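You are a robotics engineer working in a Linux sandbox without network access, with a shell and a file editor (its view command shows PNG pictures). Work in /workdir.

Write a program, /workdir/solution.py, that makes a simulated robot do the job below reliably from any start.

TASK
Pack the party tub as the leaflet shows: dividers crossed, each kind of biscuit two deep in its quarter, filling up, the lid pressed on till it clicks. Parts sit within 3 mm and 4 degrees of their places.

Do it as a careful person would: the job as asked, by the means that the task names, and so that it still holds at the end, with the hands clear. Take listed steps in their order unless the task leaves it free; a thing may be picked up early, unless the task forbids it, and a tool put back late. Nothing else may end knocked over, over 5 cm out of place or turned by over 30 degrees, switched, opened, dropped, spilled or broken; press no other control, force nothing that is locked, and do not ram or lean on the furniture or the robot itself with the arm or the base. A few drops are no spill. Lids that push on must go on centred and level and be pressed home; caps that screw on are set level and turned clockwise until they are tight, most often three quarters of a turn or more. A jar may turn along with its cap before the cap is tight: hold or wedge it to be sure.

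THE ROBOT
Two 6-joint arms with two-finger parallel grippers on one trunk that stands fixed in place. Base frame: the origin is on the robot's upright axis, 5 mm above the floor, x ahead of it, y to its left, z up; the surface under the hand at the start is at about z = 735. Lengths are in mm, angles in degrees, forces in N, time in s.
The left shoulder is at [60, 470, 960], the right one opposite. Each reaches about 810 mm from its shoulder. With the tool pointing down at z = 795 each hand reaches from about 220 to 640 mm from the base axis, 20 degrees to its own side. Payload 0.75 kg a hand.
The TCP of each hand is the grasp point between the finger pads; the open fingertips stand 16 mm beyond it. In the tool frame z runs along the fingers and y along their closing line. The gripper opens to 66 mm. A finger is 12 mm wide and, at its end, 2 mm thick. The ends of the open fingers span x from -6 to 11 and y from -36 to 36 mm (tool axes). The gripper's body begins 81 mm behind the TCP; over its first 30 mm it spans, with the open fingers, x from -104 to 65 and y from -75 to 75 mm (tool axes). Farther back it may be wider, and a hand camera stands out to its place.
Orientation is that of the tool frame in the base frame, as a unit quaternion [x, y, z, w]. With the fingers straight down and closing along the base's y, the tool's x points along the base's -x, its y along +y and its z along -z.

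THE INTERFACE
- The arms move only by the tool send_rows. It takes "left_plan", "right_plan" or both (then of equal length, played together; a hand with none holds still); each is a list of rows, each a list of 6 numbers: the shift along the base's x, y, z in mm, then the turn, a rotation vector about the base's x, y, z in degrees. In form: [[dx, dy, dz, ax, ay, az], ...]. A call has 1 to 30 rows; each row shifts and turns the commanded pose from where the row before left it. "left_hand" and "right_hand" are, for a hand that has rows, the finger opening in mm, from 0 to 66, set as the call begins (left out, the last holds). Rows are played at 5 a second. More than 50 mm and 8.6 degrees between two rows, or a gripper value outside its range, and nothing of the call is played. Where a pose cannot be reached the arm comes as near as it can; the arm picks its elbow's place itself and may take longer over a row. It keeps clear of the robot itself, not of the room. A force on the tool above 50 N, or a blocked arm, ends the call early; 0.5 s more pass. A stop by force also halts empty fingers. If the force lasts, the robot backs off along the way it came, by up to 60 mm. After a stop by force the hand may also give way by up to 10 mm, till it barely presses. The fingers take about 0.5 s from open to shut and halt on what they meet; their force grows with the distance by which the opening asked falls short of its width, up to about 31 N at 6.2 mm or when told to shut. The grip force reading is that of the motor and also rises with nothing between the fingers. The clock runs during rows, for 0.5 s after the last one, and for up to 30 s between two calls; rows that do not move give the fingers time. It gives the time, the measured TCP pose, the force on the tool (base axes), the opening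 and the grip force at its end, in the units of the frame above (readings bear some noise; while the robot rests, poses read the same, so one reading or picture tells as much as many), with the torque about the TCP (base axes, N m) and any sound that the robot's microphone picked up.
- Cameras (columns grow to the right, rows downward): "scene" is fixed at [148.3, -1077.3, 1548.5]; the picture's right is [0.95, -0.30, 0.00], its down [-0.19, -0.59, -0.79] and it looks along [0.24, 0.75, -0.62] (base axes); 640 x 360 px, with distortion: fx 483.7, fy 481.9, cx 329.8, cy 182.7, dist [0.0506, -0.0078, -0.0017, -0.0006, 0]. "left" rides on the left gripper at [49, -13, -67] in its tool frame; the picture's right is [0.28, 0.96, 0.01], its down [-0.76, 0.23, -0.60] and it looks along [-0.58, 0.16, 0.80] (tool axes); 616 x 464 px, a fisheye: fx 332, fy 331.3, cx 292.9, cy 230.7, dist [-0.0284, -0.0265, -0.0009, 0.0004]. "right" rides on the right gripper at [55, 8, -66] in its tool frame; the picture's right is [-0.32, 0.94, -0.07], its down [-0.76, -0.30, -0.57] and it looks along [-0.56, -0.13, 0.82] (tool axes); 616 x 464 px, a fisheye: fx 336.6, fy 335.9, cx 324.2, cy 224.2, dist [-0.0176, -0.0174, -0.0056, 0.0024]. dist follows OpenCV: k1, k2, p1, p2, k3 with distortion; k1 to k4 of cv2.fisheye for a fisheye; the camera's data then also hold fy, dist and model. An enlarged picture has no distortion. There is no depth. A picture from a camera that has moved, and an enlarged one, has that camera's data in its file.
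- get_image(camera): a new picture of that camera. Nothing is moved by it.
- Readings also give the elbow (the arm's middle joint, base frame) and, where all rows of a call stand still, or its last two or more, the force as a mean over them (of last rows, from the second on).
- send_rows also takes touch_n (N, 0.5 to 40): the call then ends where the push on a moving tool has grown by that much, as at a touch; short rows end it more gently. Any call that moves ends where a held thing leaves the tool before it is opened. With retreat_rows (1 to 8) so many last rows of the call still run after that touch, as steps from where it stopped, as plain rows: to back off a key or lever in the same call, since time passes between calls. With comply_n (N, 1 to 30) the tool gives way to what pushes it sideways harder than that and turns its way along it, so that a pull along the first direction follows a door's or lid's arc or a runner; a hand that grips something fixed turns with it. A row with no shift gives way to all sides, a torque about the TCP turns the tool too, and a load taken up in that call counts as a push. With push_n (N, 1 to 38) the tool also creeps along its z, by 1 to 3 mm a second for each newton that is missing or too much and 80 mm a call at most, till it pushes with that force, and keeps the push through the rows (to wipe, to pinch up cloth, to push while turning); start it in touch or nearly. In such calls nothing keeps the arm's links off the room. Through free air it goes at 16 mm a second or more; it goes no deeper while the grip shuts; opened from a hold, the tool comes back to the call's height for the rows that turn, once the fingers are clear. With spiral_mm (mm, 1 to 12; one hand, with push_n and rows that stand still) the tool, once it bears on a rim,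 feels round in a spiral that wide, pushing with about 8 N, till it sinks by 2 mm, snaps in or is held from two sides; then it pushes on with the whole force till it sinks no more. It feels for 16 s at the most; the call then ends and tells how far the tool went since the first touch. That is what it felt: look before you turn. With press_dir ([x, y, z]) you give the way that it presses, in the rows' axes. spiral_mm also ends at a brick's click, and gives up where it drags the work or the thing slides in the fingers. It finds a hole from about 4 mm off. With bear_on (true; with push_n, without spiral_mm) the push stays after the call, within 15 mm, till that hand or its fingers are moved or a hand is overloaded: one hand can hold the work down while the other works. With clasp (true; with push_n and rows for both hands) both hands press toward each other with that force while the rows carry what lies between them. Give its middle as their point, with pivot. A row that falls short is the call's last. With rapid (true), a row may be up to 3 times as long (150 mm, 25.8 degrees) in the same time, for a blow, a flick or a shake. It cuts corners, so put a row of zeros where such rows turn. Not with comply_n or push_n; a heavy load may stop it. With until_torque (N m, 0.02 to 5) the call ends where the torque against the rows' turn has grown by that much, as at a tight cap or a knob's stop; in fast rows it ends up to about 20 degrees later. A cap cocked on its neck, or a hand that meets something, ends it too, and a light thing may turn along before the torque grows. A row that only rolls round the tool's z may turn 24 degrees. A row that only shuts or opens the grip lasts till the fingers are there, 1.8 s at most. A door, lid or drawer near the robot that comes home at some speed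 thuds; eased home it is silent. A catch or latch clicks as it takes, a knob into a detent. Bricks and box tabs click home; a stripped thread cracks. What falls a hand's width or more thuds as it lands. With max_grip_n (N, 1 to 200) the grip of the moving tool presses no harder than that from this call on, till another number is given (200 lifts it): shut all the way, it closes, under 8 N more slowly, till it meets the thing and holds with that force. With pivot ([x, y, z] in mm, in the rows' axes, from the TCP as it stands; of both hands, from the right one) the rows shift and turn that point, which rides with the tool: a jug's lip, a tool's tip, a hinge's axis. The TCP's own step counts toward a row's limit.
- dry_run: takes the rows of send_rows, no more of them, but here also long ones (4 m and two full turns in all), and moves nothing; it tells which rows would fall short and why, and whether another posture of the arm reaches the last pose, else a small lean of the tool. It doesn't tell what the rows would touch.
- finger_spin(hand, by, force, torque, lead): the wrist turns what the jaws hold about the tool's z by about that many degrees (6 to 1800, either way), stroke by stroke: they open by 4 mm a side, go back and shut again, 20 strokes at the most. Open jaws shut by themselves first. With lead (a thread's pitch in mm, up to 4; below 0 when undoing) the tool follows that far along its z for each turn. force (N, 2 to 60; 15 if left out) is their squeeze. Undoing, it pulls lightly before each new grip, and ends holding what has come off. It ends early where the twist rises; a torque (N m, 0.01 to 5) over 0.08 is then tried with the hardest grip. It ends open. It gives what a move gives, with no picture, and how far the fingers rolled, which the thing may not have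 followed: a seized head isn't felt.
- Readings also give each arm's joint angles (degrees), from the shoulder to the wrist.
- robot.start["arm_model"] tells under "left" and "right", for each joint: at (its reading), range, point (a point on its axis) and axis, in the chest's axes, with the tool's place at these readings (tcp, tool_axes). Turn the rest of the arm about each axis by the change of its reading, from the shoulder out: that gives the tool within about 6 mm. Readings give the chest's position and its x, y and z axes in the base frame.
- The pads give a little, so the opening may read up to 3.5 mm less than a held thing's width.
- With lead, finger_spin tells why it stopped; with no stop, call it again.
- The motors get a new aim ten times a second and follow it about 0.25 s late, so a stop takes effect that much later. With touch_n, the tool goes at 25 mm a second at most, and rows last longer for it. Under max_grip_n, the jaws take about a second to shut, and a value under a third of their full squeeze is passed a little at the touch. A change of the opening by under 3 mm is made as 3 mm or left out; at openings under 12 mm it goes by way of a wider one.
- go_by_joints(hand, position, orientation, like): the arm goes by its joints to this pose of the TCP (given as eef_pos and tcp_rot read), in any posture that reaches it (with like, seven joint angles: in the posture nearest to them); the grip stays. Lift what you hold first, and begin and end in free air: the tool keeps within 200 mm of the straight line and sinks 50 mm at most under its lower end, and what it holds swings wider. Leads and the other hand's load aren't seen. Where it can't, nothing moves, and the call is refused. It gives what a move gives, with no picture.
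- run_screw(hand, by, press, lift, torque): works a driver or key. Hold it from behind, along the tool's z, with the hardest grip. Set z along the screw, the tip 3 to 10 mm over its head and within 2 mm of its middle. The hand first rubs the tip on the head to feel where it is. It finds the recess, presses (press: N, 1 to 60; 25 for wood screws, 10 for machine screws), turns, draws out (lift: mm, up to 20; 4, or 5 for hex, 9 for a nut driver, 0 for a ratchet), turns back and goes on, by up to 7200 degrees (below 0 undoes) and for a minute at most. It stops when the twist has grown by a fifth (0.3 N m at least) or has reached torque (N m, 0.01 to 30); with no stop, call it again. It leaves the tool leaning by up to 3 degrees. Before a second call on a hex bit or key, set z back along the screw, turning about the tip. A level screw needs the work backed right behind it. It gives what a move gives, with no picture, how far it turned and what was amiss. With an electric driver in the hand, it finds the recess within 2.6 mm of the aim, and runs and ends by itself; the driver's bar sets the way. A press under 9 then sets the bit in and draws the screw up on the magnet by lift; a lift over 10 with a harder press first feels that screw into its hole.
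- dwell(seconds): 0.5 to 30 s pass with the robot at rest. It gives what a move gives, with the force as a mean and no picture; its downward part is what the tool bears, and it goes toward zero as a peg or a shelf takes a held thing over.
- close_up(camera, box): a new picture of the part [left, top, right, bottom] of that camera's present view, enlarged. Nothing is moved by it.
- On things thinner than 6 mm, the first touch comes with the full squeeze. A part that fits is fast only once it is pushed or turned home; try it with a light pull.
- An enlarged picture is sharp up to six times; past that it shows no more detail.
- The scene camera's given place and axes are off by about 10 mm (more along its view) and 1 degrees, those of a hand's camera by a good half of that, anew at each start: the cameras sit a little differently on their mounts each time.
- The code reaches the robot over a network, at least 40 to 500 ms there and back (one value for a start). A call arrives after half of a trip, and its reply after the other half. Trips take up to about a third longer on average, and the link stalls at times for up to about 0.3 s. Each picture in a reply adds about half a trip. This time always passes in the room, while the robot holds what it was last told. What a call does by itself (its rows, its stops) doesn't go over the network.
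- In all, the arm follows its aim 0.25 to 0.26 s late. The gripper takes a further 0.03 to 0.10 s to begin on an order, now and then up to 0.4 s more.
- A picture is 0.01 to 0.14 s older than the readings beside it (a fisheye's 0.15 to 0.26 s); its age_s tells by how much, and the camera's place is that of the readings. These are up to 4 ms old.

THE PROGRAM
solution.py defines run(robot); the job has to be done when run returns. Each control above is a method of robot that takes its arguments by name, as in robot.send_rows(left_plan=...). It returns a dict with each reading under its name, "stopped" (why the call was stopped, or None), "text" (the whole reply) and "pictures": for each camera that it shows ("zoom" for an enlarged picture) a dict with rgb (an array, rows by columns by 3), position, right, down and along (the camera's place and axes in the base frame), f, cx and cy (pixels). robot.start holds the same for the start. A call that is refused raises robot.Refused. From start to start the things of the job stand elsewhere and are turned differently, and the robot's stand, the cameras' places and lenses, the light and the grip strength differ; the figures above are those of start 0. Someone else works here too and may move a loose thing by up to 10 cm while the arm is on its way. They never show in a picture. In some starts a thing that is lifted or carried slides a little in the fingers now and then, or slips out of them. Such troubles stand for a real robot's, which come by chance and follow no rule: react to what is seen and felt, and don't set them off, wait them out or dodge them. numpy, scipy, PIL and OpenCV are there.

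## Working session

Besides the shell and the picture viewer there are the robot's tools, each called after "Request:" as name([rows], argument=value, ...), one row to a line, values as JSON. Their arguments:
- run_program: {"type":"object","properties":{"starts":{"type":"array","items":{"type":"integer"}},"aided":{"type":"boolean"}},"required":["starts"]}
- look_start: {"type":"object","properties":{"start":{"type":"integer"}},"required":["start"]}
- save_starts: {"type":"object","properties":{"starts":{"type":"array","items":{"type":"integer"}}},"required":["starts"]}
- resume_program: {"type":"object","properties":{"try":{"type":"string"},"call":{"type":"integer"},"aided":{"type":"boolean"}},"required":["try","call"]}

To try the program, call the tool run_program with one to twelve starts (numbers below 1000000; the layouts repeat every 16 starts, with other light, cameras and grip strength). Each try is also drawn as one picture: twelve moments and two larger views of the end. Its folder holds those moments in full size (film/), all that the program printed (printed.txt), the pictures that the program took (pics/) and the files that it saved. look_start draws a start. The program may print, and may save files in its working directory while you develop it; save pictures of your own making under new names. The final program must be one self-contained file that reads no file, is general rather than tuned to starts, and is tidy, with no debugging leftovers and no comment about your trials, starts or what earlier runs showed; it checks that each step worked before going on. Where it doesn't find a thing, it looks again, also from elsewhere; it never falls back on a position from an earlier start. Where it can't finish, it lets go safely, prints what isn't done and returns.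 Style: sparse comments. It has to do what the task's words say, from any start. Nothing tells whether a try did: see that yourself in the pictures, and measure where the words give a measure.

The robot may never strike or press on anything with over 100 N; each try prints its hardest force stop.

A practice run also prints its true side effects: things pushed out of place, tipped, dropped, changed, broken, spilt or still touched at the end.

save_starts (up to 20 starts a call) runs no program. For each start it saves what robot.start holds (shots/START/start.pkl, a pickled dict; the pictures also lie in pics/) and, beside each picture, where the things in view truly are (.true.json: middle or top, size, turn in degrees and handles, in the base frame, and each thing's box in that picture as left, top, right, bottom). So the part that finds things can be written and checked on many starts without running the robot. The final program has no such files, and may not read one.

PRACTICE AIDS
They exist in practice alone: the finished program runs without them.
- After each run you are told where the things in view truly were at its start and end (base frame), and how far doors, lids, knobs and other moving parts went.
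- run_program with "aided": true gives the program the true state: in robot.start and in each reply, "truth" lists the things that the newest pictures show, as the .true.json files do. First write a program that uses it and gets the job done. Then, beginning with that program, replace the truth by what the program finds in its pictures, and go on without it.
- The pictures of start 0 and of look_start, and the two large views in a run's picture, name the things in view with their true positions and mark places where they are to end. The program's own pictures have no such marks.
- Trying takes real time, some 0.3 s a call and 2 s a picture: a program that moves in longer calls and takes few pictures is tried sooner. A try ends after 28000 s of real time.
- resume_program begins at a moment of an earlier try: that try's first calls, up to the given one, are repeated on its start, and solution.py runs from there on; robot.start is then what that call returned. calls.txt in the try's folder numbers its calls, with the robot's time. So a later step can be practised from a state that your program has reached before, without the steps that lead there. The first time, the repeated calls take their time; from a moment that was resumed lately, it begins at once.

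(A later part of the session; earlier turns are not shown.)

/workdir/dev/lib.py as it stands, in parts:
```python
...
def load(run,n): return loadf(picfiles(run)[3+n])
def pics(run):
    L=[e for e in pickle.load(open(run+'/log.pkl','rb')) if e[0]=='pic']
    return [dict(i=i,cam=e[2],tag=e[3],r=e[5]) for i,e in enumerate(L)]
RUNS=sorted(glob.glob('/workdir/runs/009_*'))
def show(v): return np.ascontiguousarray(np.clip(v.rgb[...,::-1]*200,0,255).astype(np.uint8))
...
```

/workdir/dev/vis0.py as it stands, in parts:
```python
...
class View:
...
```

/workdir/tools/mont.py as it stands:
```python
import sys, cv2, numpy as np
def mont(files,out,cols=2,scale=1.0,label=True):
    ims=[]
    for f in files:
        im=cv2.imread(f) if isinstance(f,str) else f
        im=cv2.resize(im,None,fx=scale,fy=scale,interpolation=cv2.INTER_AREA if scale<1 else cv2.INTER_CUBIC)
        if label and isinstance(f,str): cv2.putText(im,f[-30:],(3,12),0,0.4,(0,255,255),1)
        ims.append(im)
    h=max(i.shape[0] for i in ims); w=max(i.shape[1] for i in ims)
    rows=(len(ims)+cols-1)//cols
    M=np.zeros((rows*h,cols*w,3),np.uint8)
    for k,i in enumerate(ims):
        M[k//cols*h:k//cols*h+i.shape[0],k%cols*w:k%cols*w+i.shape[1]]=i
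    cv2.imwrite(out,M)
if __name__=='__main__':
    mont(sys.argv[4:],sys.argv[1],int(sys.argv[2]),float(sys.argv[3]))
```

```bash
cd /workdir && ls . src dev tools runs | head -120
```

```text
.:
dev
pics
runs
shots
solution.py
src
start0
tools
view

dev:
a1.py
a2.py
a3.py
a4.py
b1.py
b2.py
b3.py
base.py
e1.py
e2.py
e3.py
e4.py
e5.py
f1.py
lib.py
vis0.py

runs:
002_start1
003_start0
004_start0
004_start1
004_start10
004_start11
004_start2
004_start3
004_start4
004_start5
004_start7
004_start8
004_start9
005_start0
006_start13
007_start12
007_start14
008_start13
009_start16
009_start17
009_start18
009_start19
009_start20
009_start23
009_start24
009_start26
009_start27
009_start29

src:
a_geom.py
b_view.py

tools:
mont.py
```

```bash
cd /workdir && cat src/a_geom.py src/b_view.py
```

```text
"""Packs the party tub: crossed dividers, two layers of biscuits as on the leaflet, lid pressed on."""
import itertools

import cv2
import numpy as np
from scipy import ndimage
from scipy.spatial.transform import Rotation

UP = np.array([0.0, 0.0, 1.0])


class Failed(Exception):
    """A step could not be done."""


# ---------------------------------------------------------------- geometry

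def rot(vec):
    return cv2.Rodrigues(np.radians(np.asarray(vec, float)))[0]


def rotvec(R):
    return Rotation.from_matrix(R).as_rotvec(degrees=True)


def rot_y(angle):
    c, s = np.cos(np.radians(angle)), np.sin(np.radians(angle))
    return np.array([[c, 0, s], [0, 1, 0], [-s, 0, c]])


def rot_z(angle):
    c, s = np.cos(np.radians(angle)), np.sin(np.radians(angle))
    return np.array([[c, -s, 0], [s, c, 0], [0, 0, 1]])


def frame(R=None, p=(0, 0, 0)):
    T = np.eye(4)
    if R is not None:
        T[:3, :3] = R
    T[:3, 3] = p
    return T


def inverse(T):
    return frame(T[:3, :3].T, -T[:3, :3].T @ T[:3, 3])


def apply(T, points):
    return np.asarray(points, float) @ T[:3, :3].T + T[:3, 3]


def shifted(T, shift):
    return frame(T[:3, :3], T[:3, 3] + shift)


def nudged(T, step):
    """T shifted, and turned about its own origin, along the axes of its parent."""
    return frame(rot(step[3:6]) @ T[:3, :3], T[:3, 3] + step[:3])


def difference(A, B):
    """The step that nudges B onto A."""
    return np.r_[A[:3, 3] - B[:3, 3], rotvec(A[:3, :3] @ B[:3, :3].T)]


def yaw_of(T):
    return np.degrees(np.arctan2(T[1, 0], T[0, 0]))


def tilt_of(T):
    return np.degrees(np.arccos(np.clip(T[2, 2], -1, 1)))


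def wrap(angle, period=360.0):
    return (angle + period / 2) % period - period / 2


def norm(v):
    return np.linalg.norm(v, axis=-1)


def unit(v):
    return v / np.maximum(norm(v), 1e-9)[..., None]
# ---------------------------------------------------------------- pictures

class View:
    """A picture, its lens, and colour channels in which a wanted edge is a step of about 1."""

    def __init__(self, picture, camera):
        self.camera = camera
        self.focal = np.array([picture["f"], picture.get("fy", picture["f"])], float)
        self.centre = np.array([picture["cx"], picture["cy"]], float)
        self.fisheye = picture.get("model") == "fisheye"
        self.dist = picture.get("dist")
        u, _, vt = np.linalg.svd(np.c_[picture["right"], picture["down"], picture["along"]])
        self.given_pose = frame(u @ vt, picture["position"])
        self.joints = None

        rgb = cv2.GaussianBlur(np.asarray(picture["rgb"], np.float32), (0, 0), 0.7) + 4
        some = rgb[::4, ::4].reshape(-1, 3)
        some = some[some.min(1) >= np.percentile(some.min(1), 80)]
        self.rgb = rgb / np.median(some, 0)
        self.size = np.array(rgb.shape[1::-1])
        self.hidden = np.zeros(rgb.shape[:2], np.float32)
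        r, g, b = cv2.split(self.rgb)
        light = (r + g + b) / 3
        self.channels = {
            "light": light / 0.4,
            "dark": -light / 0.4,
            "tint": np.clip(np.log((b + g) / (2 * r)), -0.12, 0.12) / 0.03,
            "red": (r + b - 2 * g) / (light + 0.03),
            "pale": -(r - b) / (r + b + 0.03) / 0.25,
            "colour": np.sqrt(((r - g) ** 2 + (g - b) ** 2 + (b - r) ** 2) / 2) / (light + 0.05) / 0.35,
        }
        murky = (light < 0.3) | (self.channels["colour"] > 0.6)
        self.murky = cv2.dilate(murky.astype(np.float32), np.ones((5, 5), np.uint8))

    def project(self, points):
        """Pixels of points in the camera's frame."""
        x, y, z = np.moveaxis(np.asarray(points, float), -1, 0)
        d = self.dist
        if self.fisheye:
            r = np.hypot(x, y) + 1e-9
            t = np.arctan2(r, z)
            t2 = np.minimum(t, 1.2) ** 2
            gain = t * (1 + t2 * (d[0] + t2 * (d[1] + t2 * (d[2] + t2 * d[3])))) / r
            x, y = x * gain, y * gain
        else:
            x, y = x / np.maximum(z, 1.0), y / np.maximum(z, 1.0)
            if d is not None:
                r2 = np.minimum(x * x + y * y, 2.0)
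                gain = 1 + r2 * (d[0] + r2 * (d[1] + r2 * d[4]))
                x, y = (x * gain + 2 * d[2] * x * y + d[3] * (r2 + 2 * x * x),
                        y * gain + d[2] * (r2 + 2 * y * y) + 2 * d[3] * x * y)
        return np.stack([x, y], -1) * self.focal + self.centre

    def hide(self, points, margin=3):
        """Marks the convex outline of these camera-frame points as covered."""
        hull = cv2.convexHull(np.clip(self.project(points), -5000, 5000).astype(np.int32))
        cv2.fillConvexPoly(self.hidden, hull, 1.0)
        cv2.polylines(self.hidden, [hull], True, 1.0, 2 * margin)


def sample(image, pixels):
    """Values of the image at these pixels, NaN outside it."""
    grid = np.clip(pixels, -9, 9999).reshape(len(pixels), -1, 2).astype(np.float32)
    values = cv2.remap(image, grid, None, cv2.INTER_LINEAR, borderMode=cv2.BORDER_CONSTANT,
                       borderValue=(np.nan,) * 3)
    return values.reshape(pixels.shape[:-1] + image.shape[2:])


# ---------------------------------------------------------------- fitting outlines
# An outline is a list of (channel, pieces). A piece of edge is three points: its middle, its end,
# and a point on the side where the channel is higher.

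def line(start, end, side, count):
    start, end = np.asarray(start, float), np.asarray(end, float)
    middle = start + (np.arange(count)[:, None] + 0.5) / count * (end - start)
    return np.stack([middle, middle + (end - start) / (2 * count), middle + side], 1)


def ring(radius, z, count):
    angle = np.arange(count) * 2 * np.pi / count
    return np.c_[radius * np.cos(angle), radius * np.sin(angle), np.full(count, z)]


def silhouette(points, eye):
    """Index pairs of the edges that bound the convex hull of the points as seen from the eye."""
    rays = unit(points - eye)
    ahead = unit(rays.mean(0))
    across = unit(np.cross(ahead, np.eye(3)[np.argmin(abs(ahead))]))
    flat = np.c_[rays @ across, rays @ np.cross(ahead, across)] / np.maximum(rays @ ahead, 0.05)[:, None]
    order = cv2.convexHull(flat.astype(np.float32), returnPoints=False).ravel()
    return list(zip(order, np.roll(order, -1)))


def find_edges(view, channel, pieces, reach):
    """Searches across each piece (camera frame) for its step: pixels, normals, seen and found flags."""
    pixels = view.project(pieces)
    along = pixels[:, 1] - pixels[:, 0]
    normal = unit(along[:, ::-1] * [1, -1])
    normal *= np.where(((pixels[:, 2] - pixels[:, 0]) * normal).sum(1) < 0, -1, 1)[:, None]
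    offsets = np.arange(-np.ceil(reach) - 3, np.ceil(reach) + 3.1, 0.5)
    grid = (pixels[:, 0, None, None] + offsets[None, :, None, None] * normal[:, None, None]
            + np.linspace(-1, 1, 9)[None, None, :, None] * along[:, None, None])
    cover = view.hidden + view.murky if channel == "tint" else view.hidden
    blocked = ndimage.maximum_filter1d(~(sample(cover, grid).max(2) < 0.5), 7, axis=1)
    colours = np.nan_to_num(sample(view.rgb, grid).mean(2))
    slopes = 7 * ndimage.gaussian_filter1d(colours, 2.0, order=1, axis=1, mode="nearest")
    if channel == "any":
        steps = norm(slopes) / 0.2
    else:
        profile = np.nan_to_num(sample(view.channels[channel], grid).mean(2))
        steps = 7 * ndimage.gaussian_filter1d(profile, 2.4, order=1, axis=1, mode="nearest")

    def peak(strength, weight):
        crest = (strength >= np.roll(strength, 1, 1)) & (strength >= np.roll(strength, -1, 1))
        score = strength * weight * crest * ~blocked * (abs(offsets) <= reach + 0.5)
        best = np.clip(score.argmax(1), 5, len(offsets) - 6)
        low, top, high = (strength[rows, best + i] for i in (-1, 0, 1))
        fine = np.clip(0.25 * (low - high) / np.minimum(low - 2 * top + high, -1e-9), -0.5, 0.5)
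        return best, offsets[best] + fine, top * (score[rows, best] > 0)

    rows = np.arange(len(pieces))
    best, offset, height = peak(steps, np.exp(-0.5 * (offsets / reach) ** 2))
    if channel != "tint":
        # colour ratios put a blurred edge too far into its darker side
        contrast = colours[rows, best + 5] - colours[rows, best - 5]
        _, exact, sharp = peak((slopes * contrast[:, None]).sum(2), abs(offsets - offset[:, None]) <= 2)
        offset = np.where(sharp > 0, exact, offset)
    seen = ~blocked[:, len(offsets) // 2]
    return pixels[:, 0] + offset[:, None] * normal, normal, seen, seen & (height > 0.25)


class Fit:
    """The pose, in the camera's frame, that lays a shape's outline on the picture's edges."""

    def __init__(self, view, shape, start, expected, spread, reach):
        stiffness = np.linalg.inv(spread)
        self.pose = start
        while True:
            outline = [(c, p) for c, p in shape(inverse(self.pose)[:3, 3]) if len(p)]
            points = np.concatenate([p[:, 0] for _, p in outline])
            placed = apply(self.pose, points)
            moves = np.stack([view.project(placed + 0.1 * e) - view.project(placed) for e in np.eye(3)], 2) * 10
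            inside = (abs(view.project(placed) / view.size - 0.5) < 0.5).all(1)
            per_mm = np.median(np.sqrt((moves[inside] ** 2).sum((1, 2)) / 2)) if inside.any() else 1.0
            search = np.clip(reach * per_mm, 2.0, 40.0)
            edges = [find_edges(view, c, apply(self.pose, p), search) for c, p in outline]
            pixels, normals, seen, found = (np.concatenate(column) for column in zip(*edges))
            gradient = np.einsum("ni,nij->nj", normals, moves)
            noise = np.hypot(0.35, 0.2 * norm(gradient))
            jacobian = np.c_[gradient, np.radians(np.cross(placed - self.pose[:3, 3], gradient))]
            # neighbouring pieces share their errors
            weight = found / noise ** 2 * min(1.0, 24 / max(found.sum(), 1))
            for _ in range(5):
                miss = ((view.project(apply(self.pose, points)) - pixels) * normals).sum(1) * found
                robust = weight / (1 + (miss / np.maximum(1.5 * noise, search / 4)) ** 2)
                self.information = jacobian.T @ (jacobian * robust[:, None])
                self.pull = jacobian.T @ (robust * miss)
                step = -np.linalg.solve(self.information + stiffness,
                                        self.pull + stiffness @ difference(self.pose, expected))
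                self.pose = nudged(self.pose, step)
                self.pull += self.information @ step
            if reach < 0.8:
                break
            reach *= 0.65
        self.points, self.seen = points, seen
        self.matched = found & (abs(miss) < 2.5 * noise)
        self.count = int(self.matched.sum())
        self.share = self.count / max(seen.sum(), 1)
        away = difference(self.pose, expected)
        self.surprise = float(np.sqrt(away @ stiffness @ away))
```

```bash
cd /workdir && cat dev/lib.py dev/base.py dev/f1.py
```

```text
import sys,os,glob,json,pickle
sys.path.insert(0,'/workdir/tools'); sys.path.insert(0,'/workdir/dev')
from mont import mont
for _f in sorted(glob.glob('/workdir/src/*.py')): exec(compile(open(_f).read(),_f,'exec'))
np.set_printoptions(precision=2,suppress=True,linewidth=200,floatmode='fixed',sign=' ')
def picfiles(run): return sorted(glob.glob(f'{run}/pics/*.png'),key=lambda f:(int(f.split('/')[-1].split('_')[0]),f))
def loadf(f): p=json.load(open(f[:-3]+'json')); p['rgb']=cv2.imread(f)[...,::-1]; return p
def load(run,n): return loadf(picfiles(run)[3+n])
def pics(run):
    L=[e for e in pickle.load(open(run+'/log.pkl','rb')) if e[0]=='pic']
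    return [dict(i=i,cam=e[2],tag=e[3],r=e[5]) for i,e in enumerate(L)]
RUNS=sorted(glob.glob('/workdir/runs/009_*'))
def show(v): return np.ascontiguousarray(np.clip(v.rgb[...,::-1]*200,0,255).astype(np.uint8))
def dots(im,uv,col,r=1):
    for u in np.reshape(uv,(-1,2)):
        if abs(u).max()<3000: cv2.circle(im,tuple(int(round(a*8)) for a in u),int(r*8),col,-1,cv2.LINE_AA,3)
    return im
def drawfit(im,v,f):
    uv=v.project(apply(f.pose,f.points)); dots(im,uv[f.matched],(0,255,0)); dots(im,uv[f.seen&~f.matched],(0,0,255)); dots(im,uv[~f.seen],(255,0,0)); return im
import numpy as np, cv2, pickle, time
from scipy.spatial.transform import Rotation as Rot
DOWN=np.diag([-1.,1.,-1.])
def rz(a): return Rot.from_euler('z',a,degrees=True).as_matrix()
def ry(a): return Rot.from_euler('y',a,degrees=True).as_matrix()
def rx(a): return Rot.from_euler('x',a,degrees=True).as_matrix()
def rv(R): return Rot.from_matrix(R).as_rotvec(degrees=True)
def rm(v): return Rot.from_rotvec(v,degrees=True).as_matrix()
def tool(yaw,pitch=0): return rz(yaw)@ry(-pitch)@DOWN
class Dev:
    def __init__(s,robot):
        s.r=robot; s.last=robot.start; s.log=[]; s.n=0
        s.cmd={h:s.pose(h) for h in('left','right')}
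        s.truth=robot.start.get('truth')
    def thing(s,name,k=0): return [t for t in s.truth if t['name']==name][k]
    def pose(s,h): return np.array(s.last[h+'_eef_pos']),Rot.from_quat(s.last[h+'_tcp_rot']).as_matrix()
    def rows(s,h,rows,**k):
        s.last=s.r.send_rows(**{h+'_plan':[list(map(float,r)) for r in rows]},**k); s.n+=1
        p,R=s.cmd[h]
        for r in rows: p=p+r[:3]; R=rm(r[3:])@R
        s.cmd[h]=(p,R)
        s.log.append(('rows',s.n,h,s.cmd[h],{a:b for a,b in s.last.items() if a not in('pictures','truth','text')}))
        if s.last['stopped']: print('STOP',s.n,s.last['stopped'])
        return s.last
    def go(s,h,p,R,step=25,still=0,**k):
        p0,R0=s.cmd[h]; d=np.r_[np.array(p)-p0,rv(R@R0.T)]
        n=int(max(1,np.ceil(np.linalg.norm(d[:3])/step),np.ceil(np.linalg.norm(d[3:])/7)))
        rows=[d/n]*n+[np.zeros(6)]*still
        for i in range(0,len(rows),30): s.rows(h,rows[i:i+30],**k)
    def err(s,h):
        p,R=s.pose(h); return np.round(np.r_[p-s.cmd[h][0],rv(R@s.cmd[h][1].T)],2)
    def pic(s,cam,box=None,tag=''):
        r=s.r.get_image(camera=cam) if box is None else s.r.close_up(camera=cam,box=[int(b) for b in box]); s.n+=1
        p=list(r['pictures'].values())[0]
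        s.log.append(('pic',s.n,cam,tag,{a:b for a,b in p.items() if a!='rgb'},{a:b for a,b in s.last.items() if a not in('pictures','truth','text','arm_model')},r.get('truth')))
        return p
    def save(s): pickle.dump(s.log,open('log.pkl','wb'))
SH={'left':np.array([60.,470,960]),'right':np.array([60.,-470,960])}
SG={'left':np.array([-1,1,1,-1,1,-1.]),'right':np.ones(6)}
def fk(h,q):
    q=np.array(q)*SG[h]
    R=rz(q[0])@ry(q[1]); p=SH[h]+R@[59.55,0,300]; R=R@ry(q[2]); p=p+R@[0,0,300.]
    R=R@rz(q[3])@ry(q[4])@rz(q[5]); return p+R@[0,0,199.8],R
def jac(h,q):
    p,R=fk(h,q); J=np.zeros((6,6))
    for i in range(6):
        qq=np.array(q,float); qq[i]+=1e-3; p2,R2=fk(h,qq); J[:,i]=np.r_[p2-p,rv(R2@R.T)]/1e-3
    return J
def ik(h,p,R,q):
    q=np.array(q,float)
    for _ in range(20):
        p0,R0=fk(h,q); e=np.r_[p-p0,rv(R@R0.T)]
        if abs(e).max()<1e-4: break
        q+=np.clip(np.linalg.solve(jac(h,q),e),-20,20)
    return q
def qread(r,h): return np.delete(np.array(r[h+'_joint angles'],float),2)
def qfine(r,h):
    q=qread(r,h); p0,R0=fk(h,q); J=jac(h,q)
    e=np.r_[np.array(r[h+'_eef_pos'])-p0,rv(Rot.from_quat(r[h+'_tcp_rot']).as_matrix()@R0.T)]
    w=np.r_[[1/.06]*3,[1/.035]*3]
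    A=np.r_[J*w[:,None],np.eye(6)/.03]
    return q+np.linalg.lstsq(A,np.r_[e*w,np.zeros(6)],rcond=None)[0]
from lib import *
# x-: a,b ; x+: a,b ; inner y: c,d ; outer y: c,d ; twist of inner, outer at x+
g0=np.array([-5,-.08, 4.5,.48, 0,.1, 1.5,.36, 0,0])
def verts(g,op,s,H=40):
    V=[]
    for h in(0,H):
        for i,(a,b) in enumerate((g[0:2],g[2:4])):
            for j,(c,d) in enumerate((g[4:6],g[6:8])): V.append([a+b*h,s*(op/2+c+(d+i*g[8+j])*h),16-h])
    return np.array(V)
def pieces(g,op,eye,gg=None):
    out=[]
    for s in(-1,1):
        V=verts(g,op,s); W=V if gg is None else verts(gg,op,s)
        for i,j in silhouette(V,eye):
            L=norm(V[i]-V[j])
            if min(i,j)>=4 or L<4: continue
            a,b=W[i]+(W[j]-W[i])*1/L,W[j]-(W[j]-W[i])*1/L
            out.append(line(a,b,(V.mean(0)-(a+b)/2)*.2,8 if L>20 else 3))
    return np.concatenate(out)
def coarse(v,op,T):
    P=apply(T,pieces(g0,op,inverse(T)[:3,3])); uv=v.project(P); t=uv[:,1]-uv[:,0]; n=unit(t[:,::-1]*[1,-1]); n*=np.sign(((uv[:,2]-uv[:,0])*n).sum(1))[:,None]
    S=np.array(list(itertools.product(np.arange(-15,15.1,1),np.arange(-15,15.1,1),np.arange(-15,15.1,2.5))))
    U=v.project(P[None,:,0]+S[:,None]); d=np.clip(v.channels['light'],0,1.2)
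    sc=np.nansum(sample(d,U-3*n)-sample(d,U+3*n),1); return shifted(T,S[sc.argmax()])
D=[]
for run in RUNS:
    for h in('left','right'):
        items=[]
        for p in pics(run):
            if p['cam']!=h or p['tag'] in('leaf','tub','tubz','divx','bisc') or (p['tag']=='survey' and items): continue
            v=View(load(run,p['i']),h); r=p['r']; T=inverse(v.given_pose)@frame(Rotation.from_quat(r[h+'_tcp_rot']).as_matrix(),r[h+'_eef_pos'])
            if not items: T0=T; T1=coarse(v,r[h+'_opening'],T)
            v.channels={k:v.channels[k] for k in('dark',)}; v.murky=None
            items.append((v,r[h+'_opening']))
        D.append([items,T0,T1])
g=g0.copy(); Wc=np.diag([1/3.5**2]*3+[1/.35**2]*3)
for reach in(8,8,8,8,6,5,4,3,3,2,2):
    H=np.diag(1/np.array([3,.2]*4+[.1,.1])**2); b=H@(g-g0); st=[]; rs=[]
    for items,T0,T in D:
        R=[];Jc=[];Jg=[]
        for v,op in items:
            eye=inverse(T)[:3,3]; P=pieces(g,op,eye); px,n,seen,ok=find_edges(v,'dark',apply(T,P),reach)
            f=lambda T,P:((v.project(apply(T,P[:,0]))-px)*n).sum(1)[ok]
            r=f(T,P); R.append(r); Jc.append(np.array([f(nudged(T,e*1e-3),P)-r for e in np.eye(6)]).T*1e3); Jg.append(np.array([f(T,pieces(g,op,eye,g+e*1e-3))-r for e in np.eye(len(g))]).T*1e3)
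        r=np.concatenate(R); rs.append([np.median(abs(x)) for x in R]); w=1/np.sqrt(1+(r/(reach/4))**2); Jc=np.vstack(Jc)*w[:,None]; Jg=np.vstack(Jg)*w[:,None]; r=r*w
        Ai=np.linalg.inv(Jc.T@Jc+Wc); Bm=Jc.T@Jg; c=Jc.T@r+Wc@difference(T,T0)
        H+=Jg.T@Jg-Bm.T@Ai@Bm; b+=Jg.T@r-Bm.T@Ai@c; st.append((Ai,Bm,c))
    dg=-np.linalg.solve(H,b); g+=dg
    for d,(Ai,Bm,c) in zip(D,st): d[2]=nudged(d[2],-Ai@(c+Bm@dg))
print(np.round(g,3).tolist(), np.sqrt(np.diag(np.linalg.inv(H))))
E=np.array([difference(inverse(T),inverse(T0)) for _,T0,T in D]); print(E.mean(0),E.std(0))
for e,r in zip(E,rs): print(e,np.array(r))
ims=[]
for k in(1,4):
    items,T0,T=D[k*2+1]
    for v,op in(items[0],items[4],items[5]): ims.append(dots(show(v),v.project(apply(T,pieces(g,op,inverse(T)[:3,3])[:,0])),(0,255,0))[-464:])
mont(ims,'view/a.png',3,.8)
```

View /workdir/view/a.png

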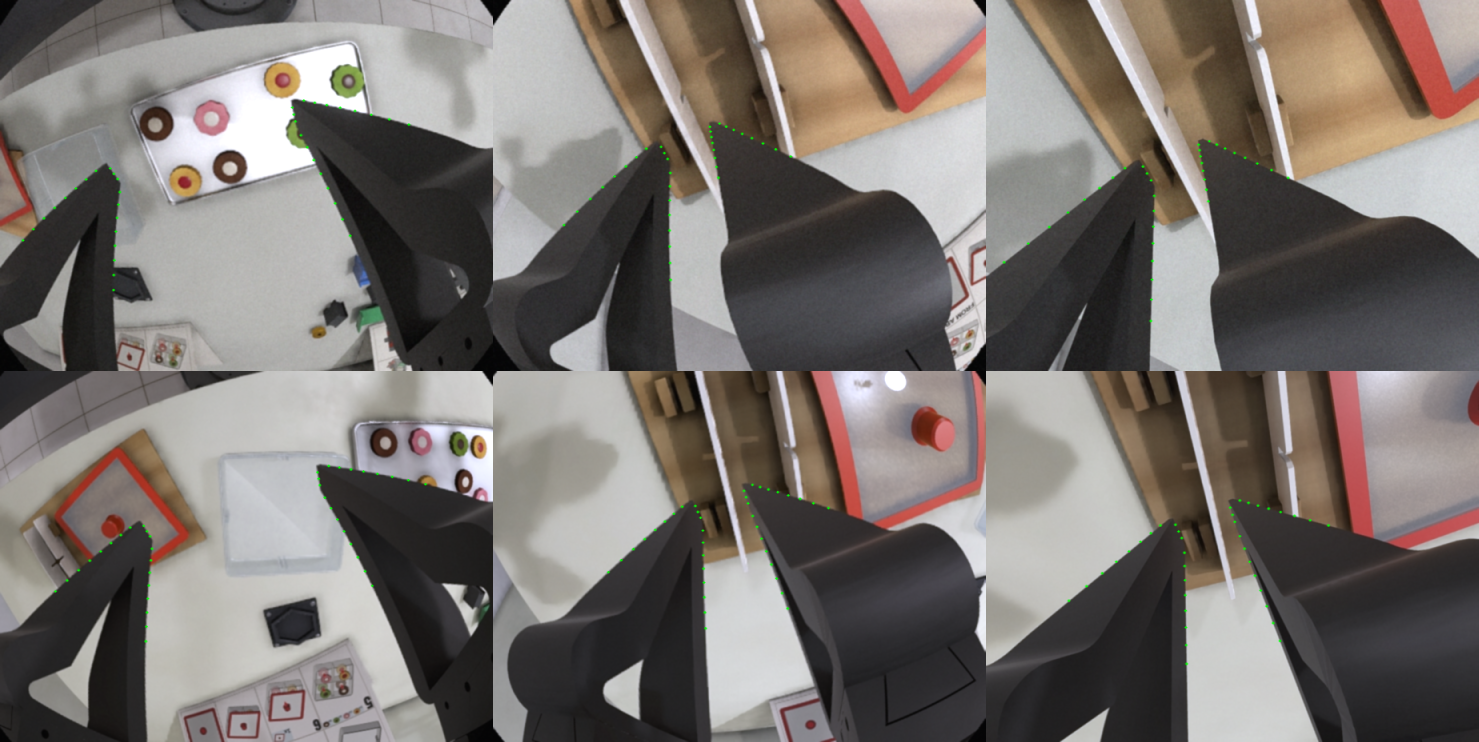

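View /workdir/start0/pics/000_scene.png

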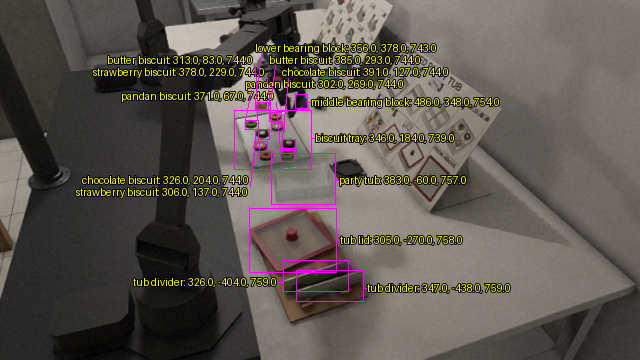

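```bash
cd /workdir && cat dev/e5.py && cat shots/0/pics/*scene*.true.json | head -150 | tr -d ' \n' | cut -c1-3000; ls shots/0 shots/0/pics; cat tools/mont.py
```

```text
def run(robot):
    d=Dev(robot); pickle.dump(d.truth,open('truth.pkl','wb'))
    tub=d.thing('party tub'); z0=tub['foot_top_z'][0]
    def over(h,c,height,yaw,pit,tag,zoom=True,**k):
        R=tool(yaw,pit); p=np.array([c[0],c[1],z0+height])
        while np.linalg.norm(p-R[:,2]*200-SH[h])>590: p[:2]+=(SH[h]-p)[:2]*.01
        d.go(h,p,R,step=35,still=3,**k); d.pic(h,tag=tag)
        if zoom: d.pic(h,[110,0,510,340],tag=tag+'z')
    d.go('left',[340,330,1010],tool(0,-15),step=40,still=2); d.pic('left',tag='survey')
    for y in(-80,-260,-440,-620):
        d.go('right',[340,y,1010],tool(0,-15),step=40,still=2); d.pic('right',tag='survey')
    d.pic('scene',tag='scene')
    d.go('left',[340,110,1010],tool(0,-15),step=40,still=2); d.pic('left',tag='survey')
    B=sorted([t['centre'] for t in d.truth if t['name'].endswith('biscuit')],key=lambda c:-c[1])
    over('left',B[0],80,-45,0,'bisc'); over('left',B[3],70,-70,15,'bisc')
    d.go('left',[300,330,1000],tool(0,0),step=40)
    a,b=d.thing('tub divider'),d.thing('tub divider',1)
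    ya=(a['yaw']+90)%180-90; yb=(b['yaw']+90)%180-90; m=(np.array(a['centre'])+b['centre'])/2
    over('right',m+[0,-30,0],150,(ya+yb)/2-90,0,'divx')
    over('right',a['centre'],110,ya,0,'div0',right_hand=36)
    over('right',b['centre'],100,yb,0,'div1',right_hand=18)
    over('right',d.thing('tub lid')['centre'],110,0,0,'lid',right_hand=50)
    over('right',tub['centre'],110,(tub['yaw']+45)%90+45,0,'tub',right_hand=4)
    d.go('right',[370,min(tub['centre'][1]-60,-100),980],tool(0,35),step=35,still=3,right_hand=66); d.pic('right',tag='leaf')
    d.save()
{"time_s":0.0,"things":[{"name":"partytub","centre":[383.0,-60.0,757.0],"size":[153.0,153.0,45.0],"yaw":-98.0,"tilt":0,"foot_top_z":[735.0,780.0],"box":[271,153,335,204]},{"name":"tubdivider","centre":[326.0,-404.0,759.0],"size":[145.0,3.0,32.0],"yaw":-174.0,"tilt":0,"foot_top_z":[742.0,775.0],"box":[283,260,348,291]},{"name":"tubdivider","centre":[347.0,-438.0,759.0],"size":[145.0,3.0,32.0],"yaw":-175.0,"tilt":180,"foot_top_z":[742.0,775.0],"box":[296,270,363,301]},{"name":"pandanbiscuit","centre":[371.0,67.0,744.0],"size":[40.0,40.0,11.0],"yaw":18.0,"tilt":0,"foot_top_z":[738.0,750.0],"box":[280,150,294,161]},{"name":"pandanbiscuit","centre":[302.0,269.0,744.0],"size":[40.0,40.0,11.0],"yaw":-10.0,"tilt":0,"foot_top_z":[738.0,750.0],"box":[245,120,258,129]},{"name":"chocolatebiscuit","centre":[391.0,127.0,744.0],"size":[40.0,40.0,11.0],"yaw":37.0,"tilt":0,"foot_top_z":[738.0,750.0],"box":[282,139,295,148]},{"name":"chocolatebiscuit","centre":[326.0,204.0,744.0],"size":[40.0,40.0,11.0],"yaw":-118.0,"tilt":0,"foot_top_z":[738.0,750.0],"box":[255,129,269,139]},{"name":"strawberrybiscuit","centre":[306.0,137.0,744.0],"size":[40.0,40.0,11.0],"yaw":66.0,"tilt":0,"foot_top_z":[738.0,750.0],"box":[254,141,267,151]},{"name":"strawberrybiscuit","centre":[378.0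,229.0,744.0],"size":[40.0,40.0,11.0],"yaw":40.0,"tilt":0,"foot_top_z":[738.0,750.0],"box":[271,122,284,131]},{"name":"butterbiscuit","centre":[385.0,293.0,744.0],"size":[40.0,40.0,11.0],"yaw":77.0,"tilt":0,"foot_top_z":[738.0,750.0],"box":[269,112,281,121]},{"name":"butterbiscuit","centre":[313.0,83.0,744.0],"size":[40.0,40.0,11.0],"yaw":-99.0,"tilt":0,"foot_top_z":[738.0,750.0],"box":[259,151,273,161]},{"name":"tublid","centre":[305.0,-270.0,758.0],"size":[154.0,154.0,31.0],"yaw":-165.0,"tilt":0,"foot_top_z":[742.0,773.0],"box":[249,208,336,272]},{"name":"biscuittray","centre":[346.0,184.0,739.0],"size":[284.0,173.0,9.0],"yaw":-87.0,"tilt":0,"foot_top_z":[735.0,744.0],"box":[234,110,311,169]},{"name":"lowerbearingblock","centre":[356.0,378.0,743.0],"size":[21.0,35.0,17.0],"yaw":-107.0,"tilt":0,"foot_top_z":[735.0,751.0],"box":[255,102,268,109]},{"name":"middlebearingblock","centre":[486.0,348.0,754.0],"size":[21.0,35.0,38.0],"yaw":-96.0,"tilt":0,"foot_top_z":[735.0,773.0],"box":[295,94,307,108]},{"name":"lowerbearingblock","centre":[441.0,391.0,743.0],"size":[21.0,35.0,17.0],"yaw":-52.0,"tilt":0,"foot_top_z":[735.0,751.0]}]}
shots/0:
pics
start.pkl

shots/0/pics:
000_left.json
000_left.png
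000_left.true.json
000_right.json
000_right.png
000_right.true.json
000_scene.json
000_scene.png
000_scene.true.json
import sys, cv2, numpy as np
def mont(files,out,cols=2,scale=1.0,label=True):
    ims=[]
    for f in files:
        im=cv2.imread(f) if isinstance(f,str) else f
        im=cv2.resize(im,None,fx=scale,fy=scale,interpolation=cv2.INTER_AREA if scale<1 else cv2.INTER_CUBIC)
        if label and isinstance(f,str): cv2.putText(im,f[-30:],(3,12),0,0.4,(0,255,255),1)
        ims.append(im)
    h=max(i.shape[0] for i in ims); w=max(i.shape[1] for i in ims)
    rows=(len(ims)+cols-1)//cols
    M=np.zeros((rows*h,cols*w,3),np.uint8)
    for k,i in enumerate(ims):
        M[k//cols*h:k//cols*h+i.shape[0],k%cols*w:k%cols*w+i.shape[1]]=i
    cv2.imwrite(out,M)
if __name__=='__main__':
    mont(sys.argv[4:],sys.argv[1],int(sys.argv[2]),float(sys.argv[3]))
```

```bash
cd /workdir && cat dev/b3.py | head -70; grep -n "def tub" -A22 dev/vis0.py | head -50; cat > dev/v1.py <<'E'
from lib import *
ims=[]
for run in RUNS[1:4]:
    for p in pics(run):
        if p['tag']=='tubz':
            v=View(load(run,p['i']),'right'); ims.append(show(v))
for run in RUNS[1:4]:
    for p in pics(run):
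        if p['tag']=='tubz':
            v=View(load(run,p['i']),'right'); t=cv2.GaussianBlur(v.channels['tint'],(0,0),1.0); ims.append(cv2.cvtColor(np.clip(t*45+80,0,255).astype(np.uint8),cv2.COLOR_GRAY2BGR))
mont(ims,'view/a.png',3,.8)
E
cd dev && python3 -c "import os;os.chdir('..');import sys;sys.path.insert(0,'dev');exec(open('dev/v1.py').read())"
```

```text
from b1 import *
from scipy.optimize import least_squares
def grav(q):
    a=np.radians([q[1]+11.2,q[1]+q[2],q[1]+q[2]+q[4]]); return np.sin(a)
def true_pose(h,q,x,mode):
    s=grav(q); dq=np.zeros(6)
    if 'j' in mode: dq=dq+x[:6]
    if 's' in mode: dq[1]+=x[15]*(s[0]+.6*s[1]-1); dq[2]+=x[16]*(s[1]-1); dq[4]+=x[17]*s[2]
    p,R=base.fk(h,q+dq); T=frame(R,p)
    if 'p' in mode: T=frame(R,base.fk(h,q+dq-x[:6])[0])
    if 'b' in mode: T=shifted(T,x[12:15])
    if 'r' in mode: T=nudged(T,np.r_[0,0,0,x[18:21]])
    if 'w' in mode: T=shifted(T,rot_z(q[0]*base.SG[h][0])@x[21:24])
    return T@nudged(np.eye(4),x[6:12])
for run in sys.argv[1:]:
  out=[o for o in pickle.load(open(run+'/pnp2.pkl','rb')) if o[1]=='right'][:22]
  for mode in('j','js','jb','jbs','br','brs','jpb','jpbs','jbsrw'):
    def f(x): return np.concatenate([difference(true_pose(o[1],o[2],x,mode),o[5]@inverse(o[4])@o[3])*[1,1,1,4,4,4] for o in out]+[x*.1])
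    s=least_squares(f,np.zeros(24)); r=s.fun[:-24].reshape(-1,6)/[1,1,1,4,4,4]
    print(mode,r.std(0),'dq',s.x[:6],'cam',s.x[6:12].round(1),'b',s.x[12:15],'s',s.x[15:18])
```

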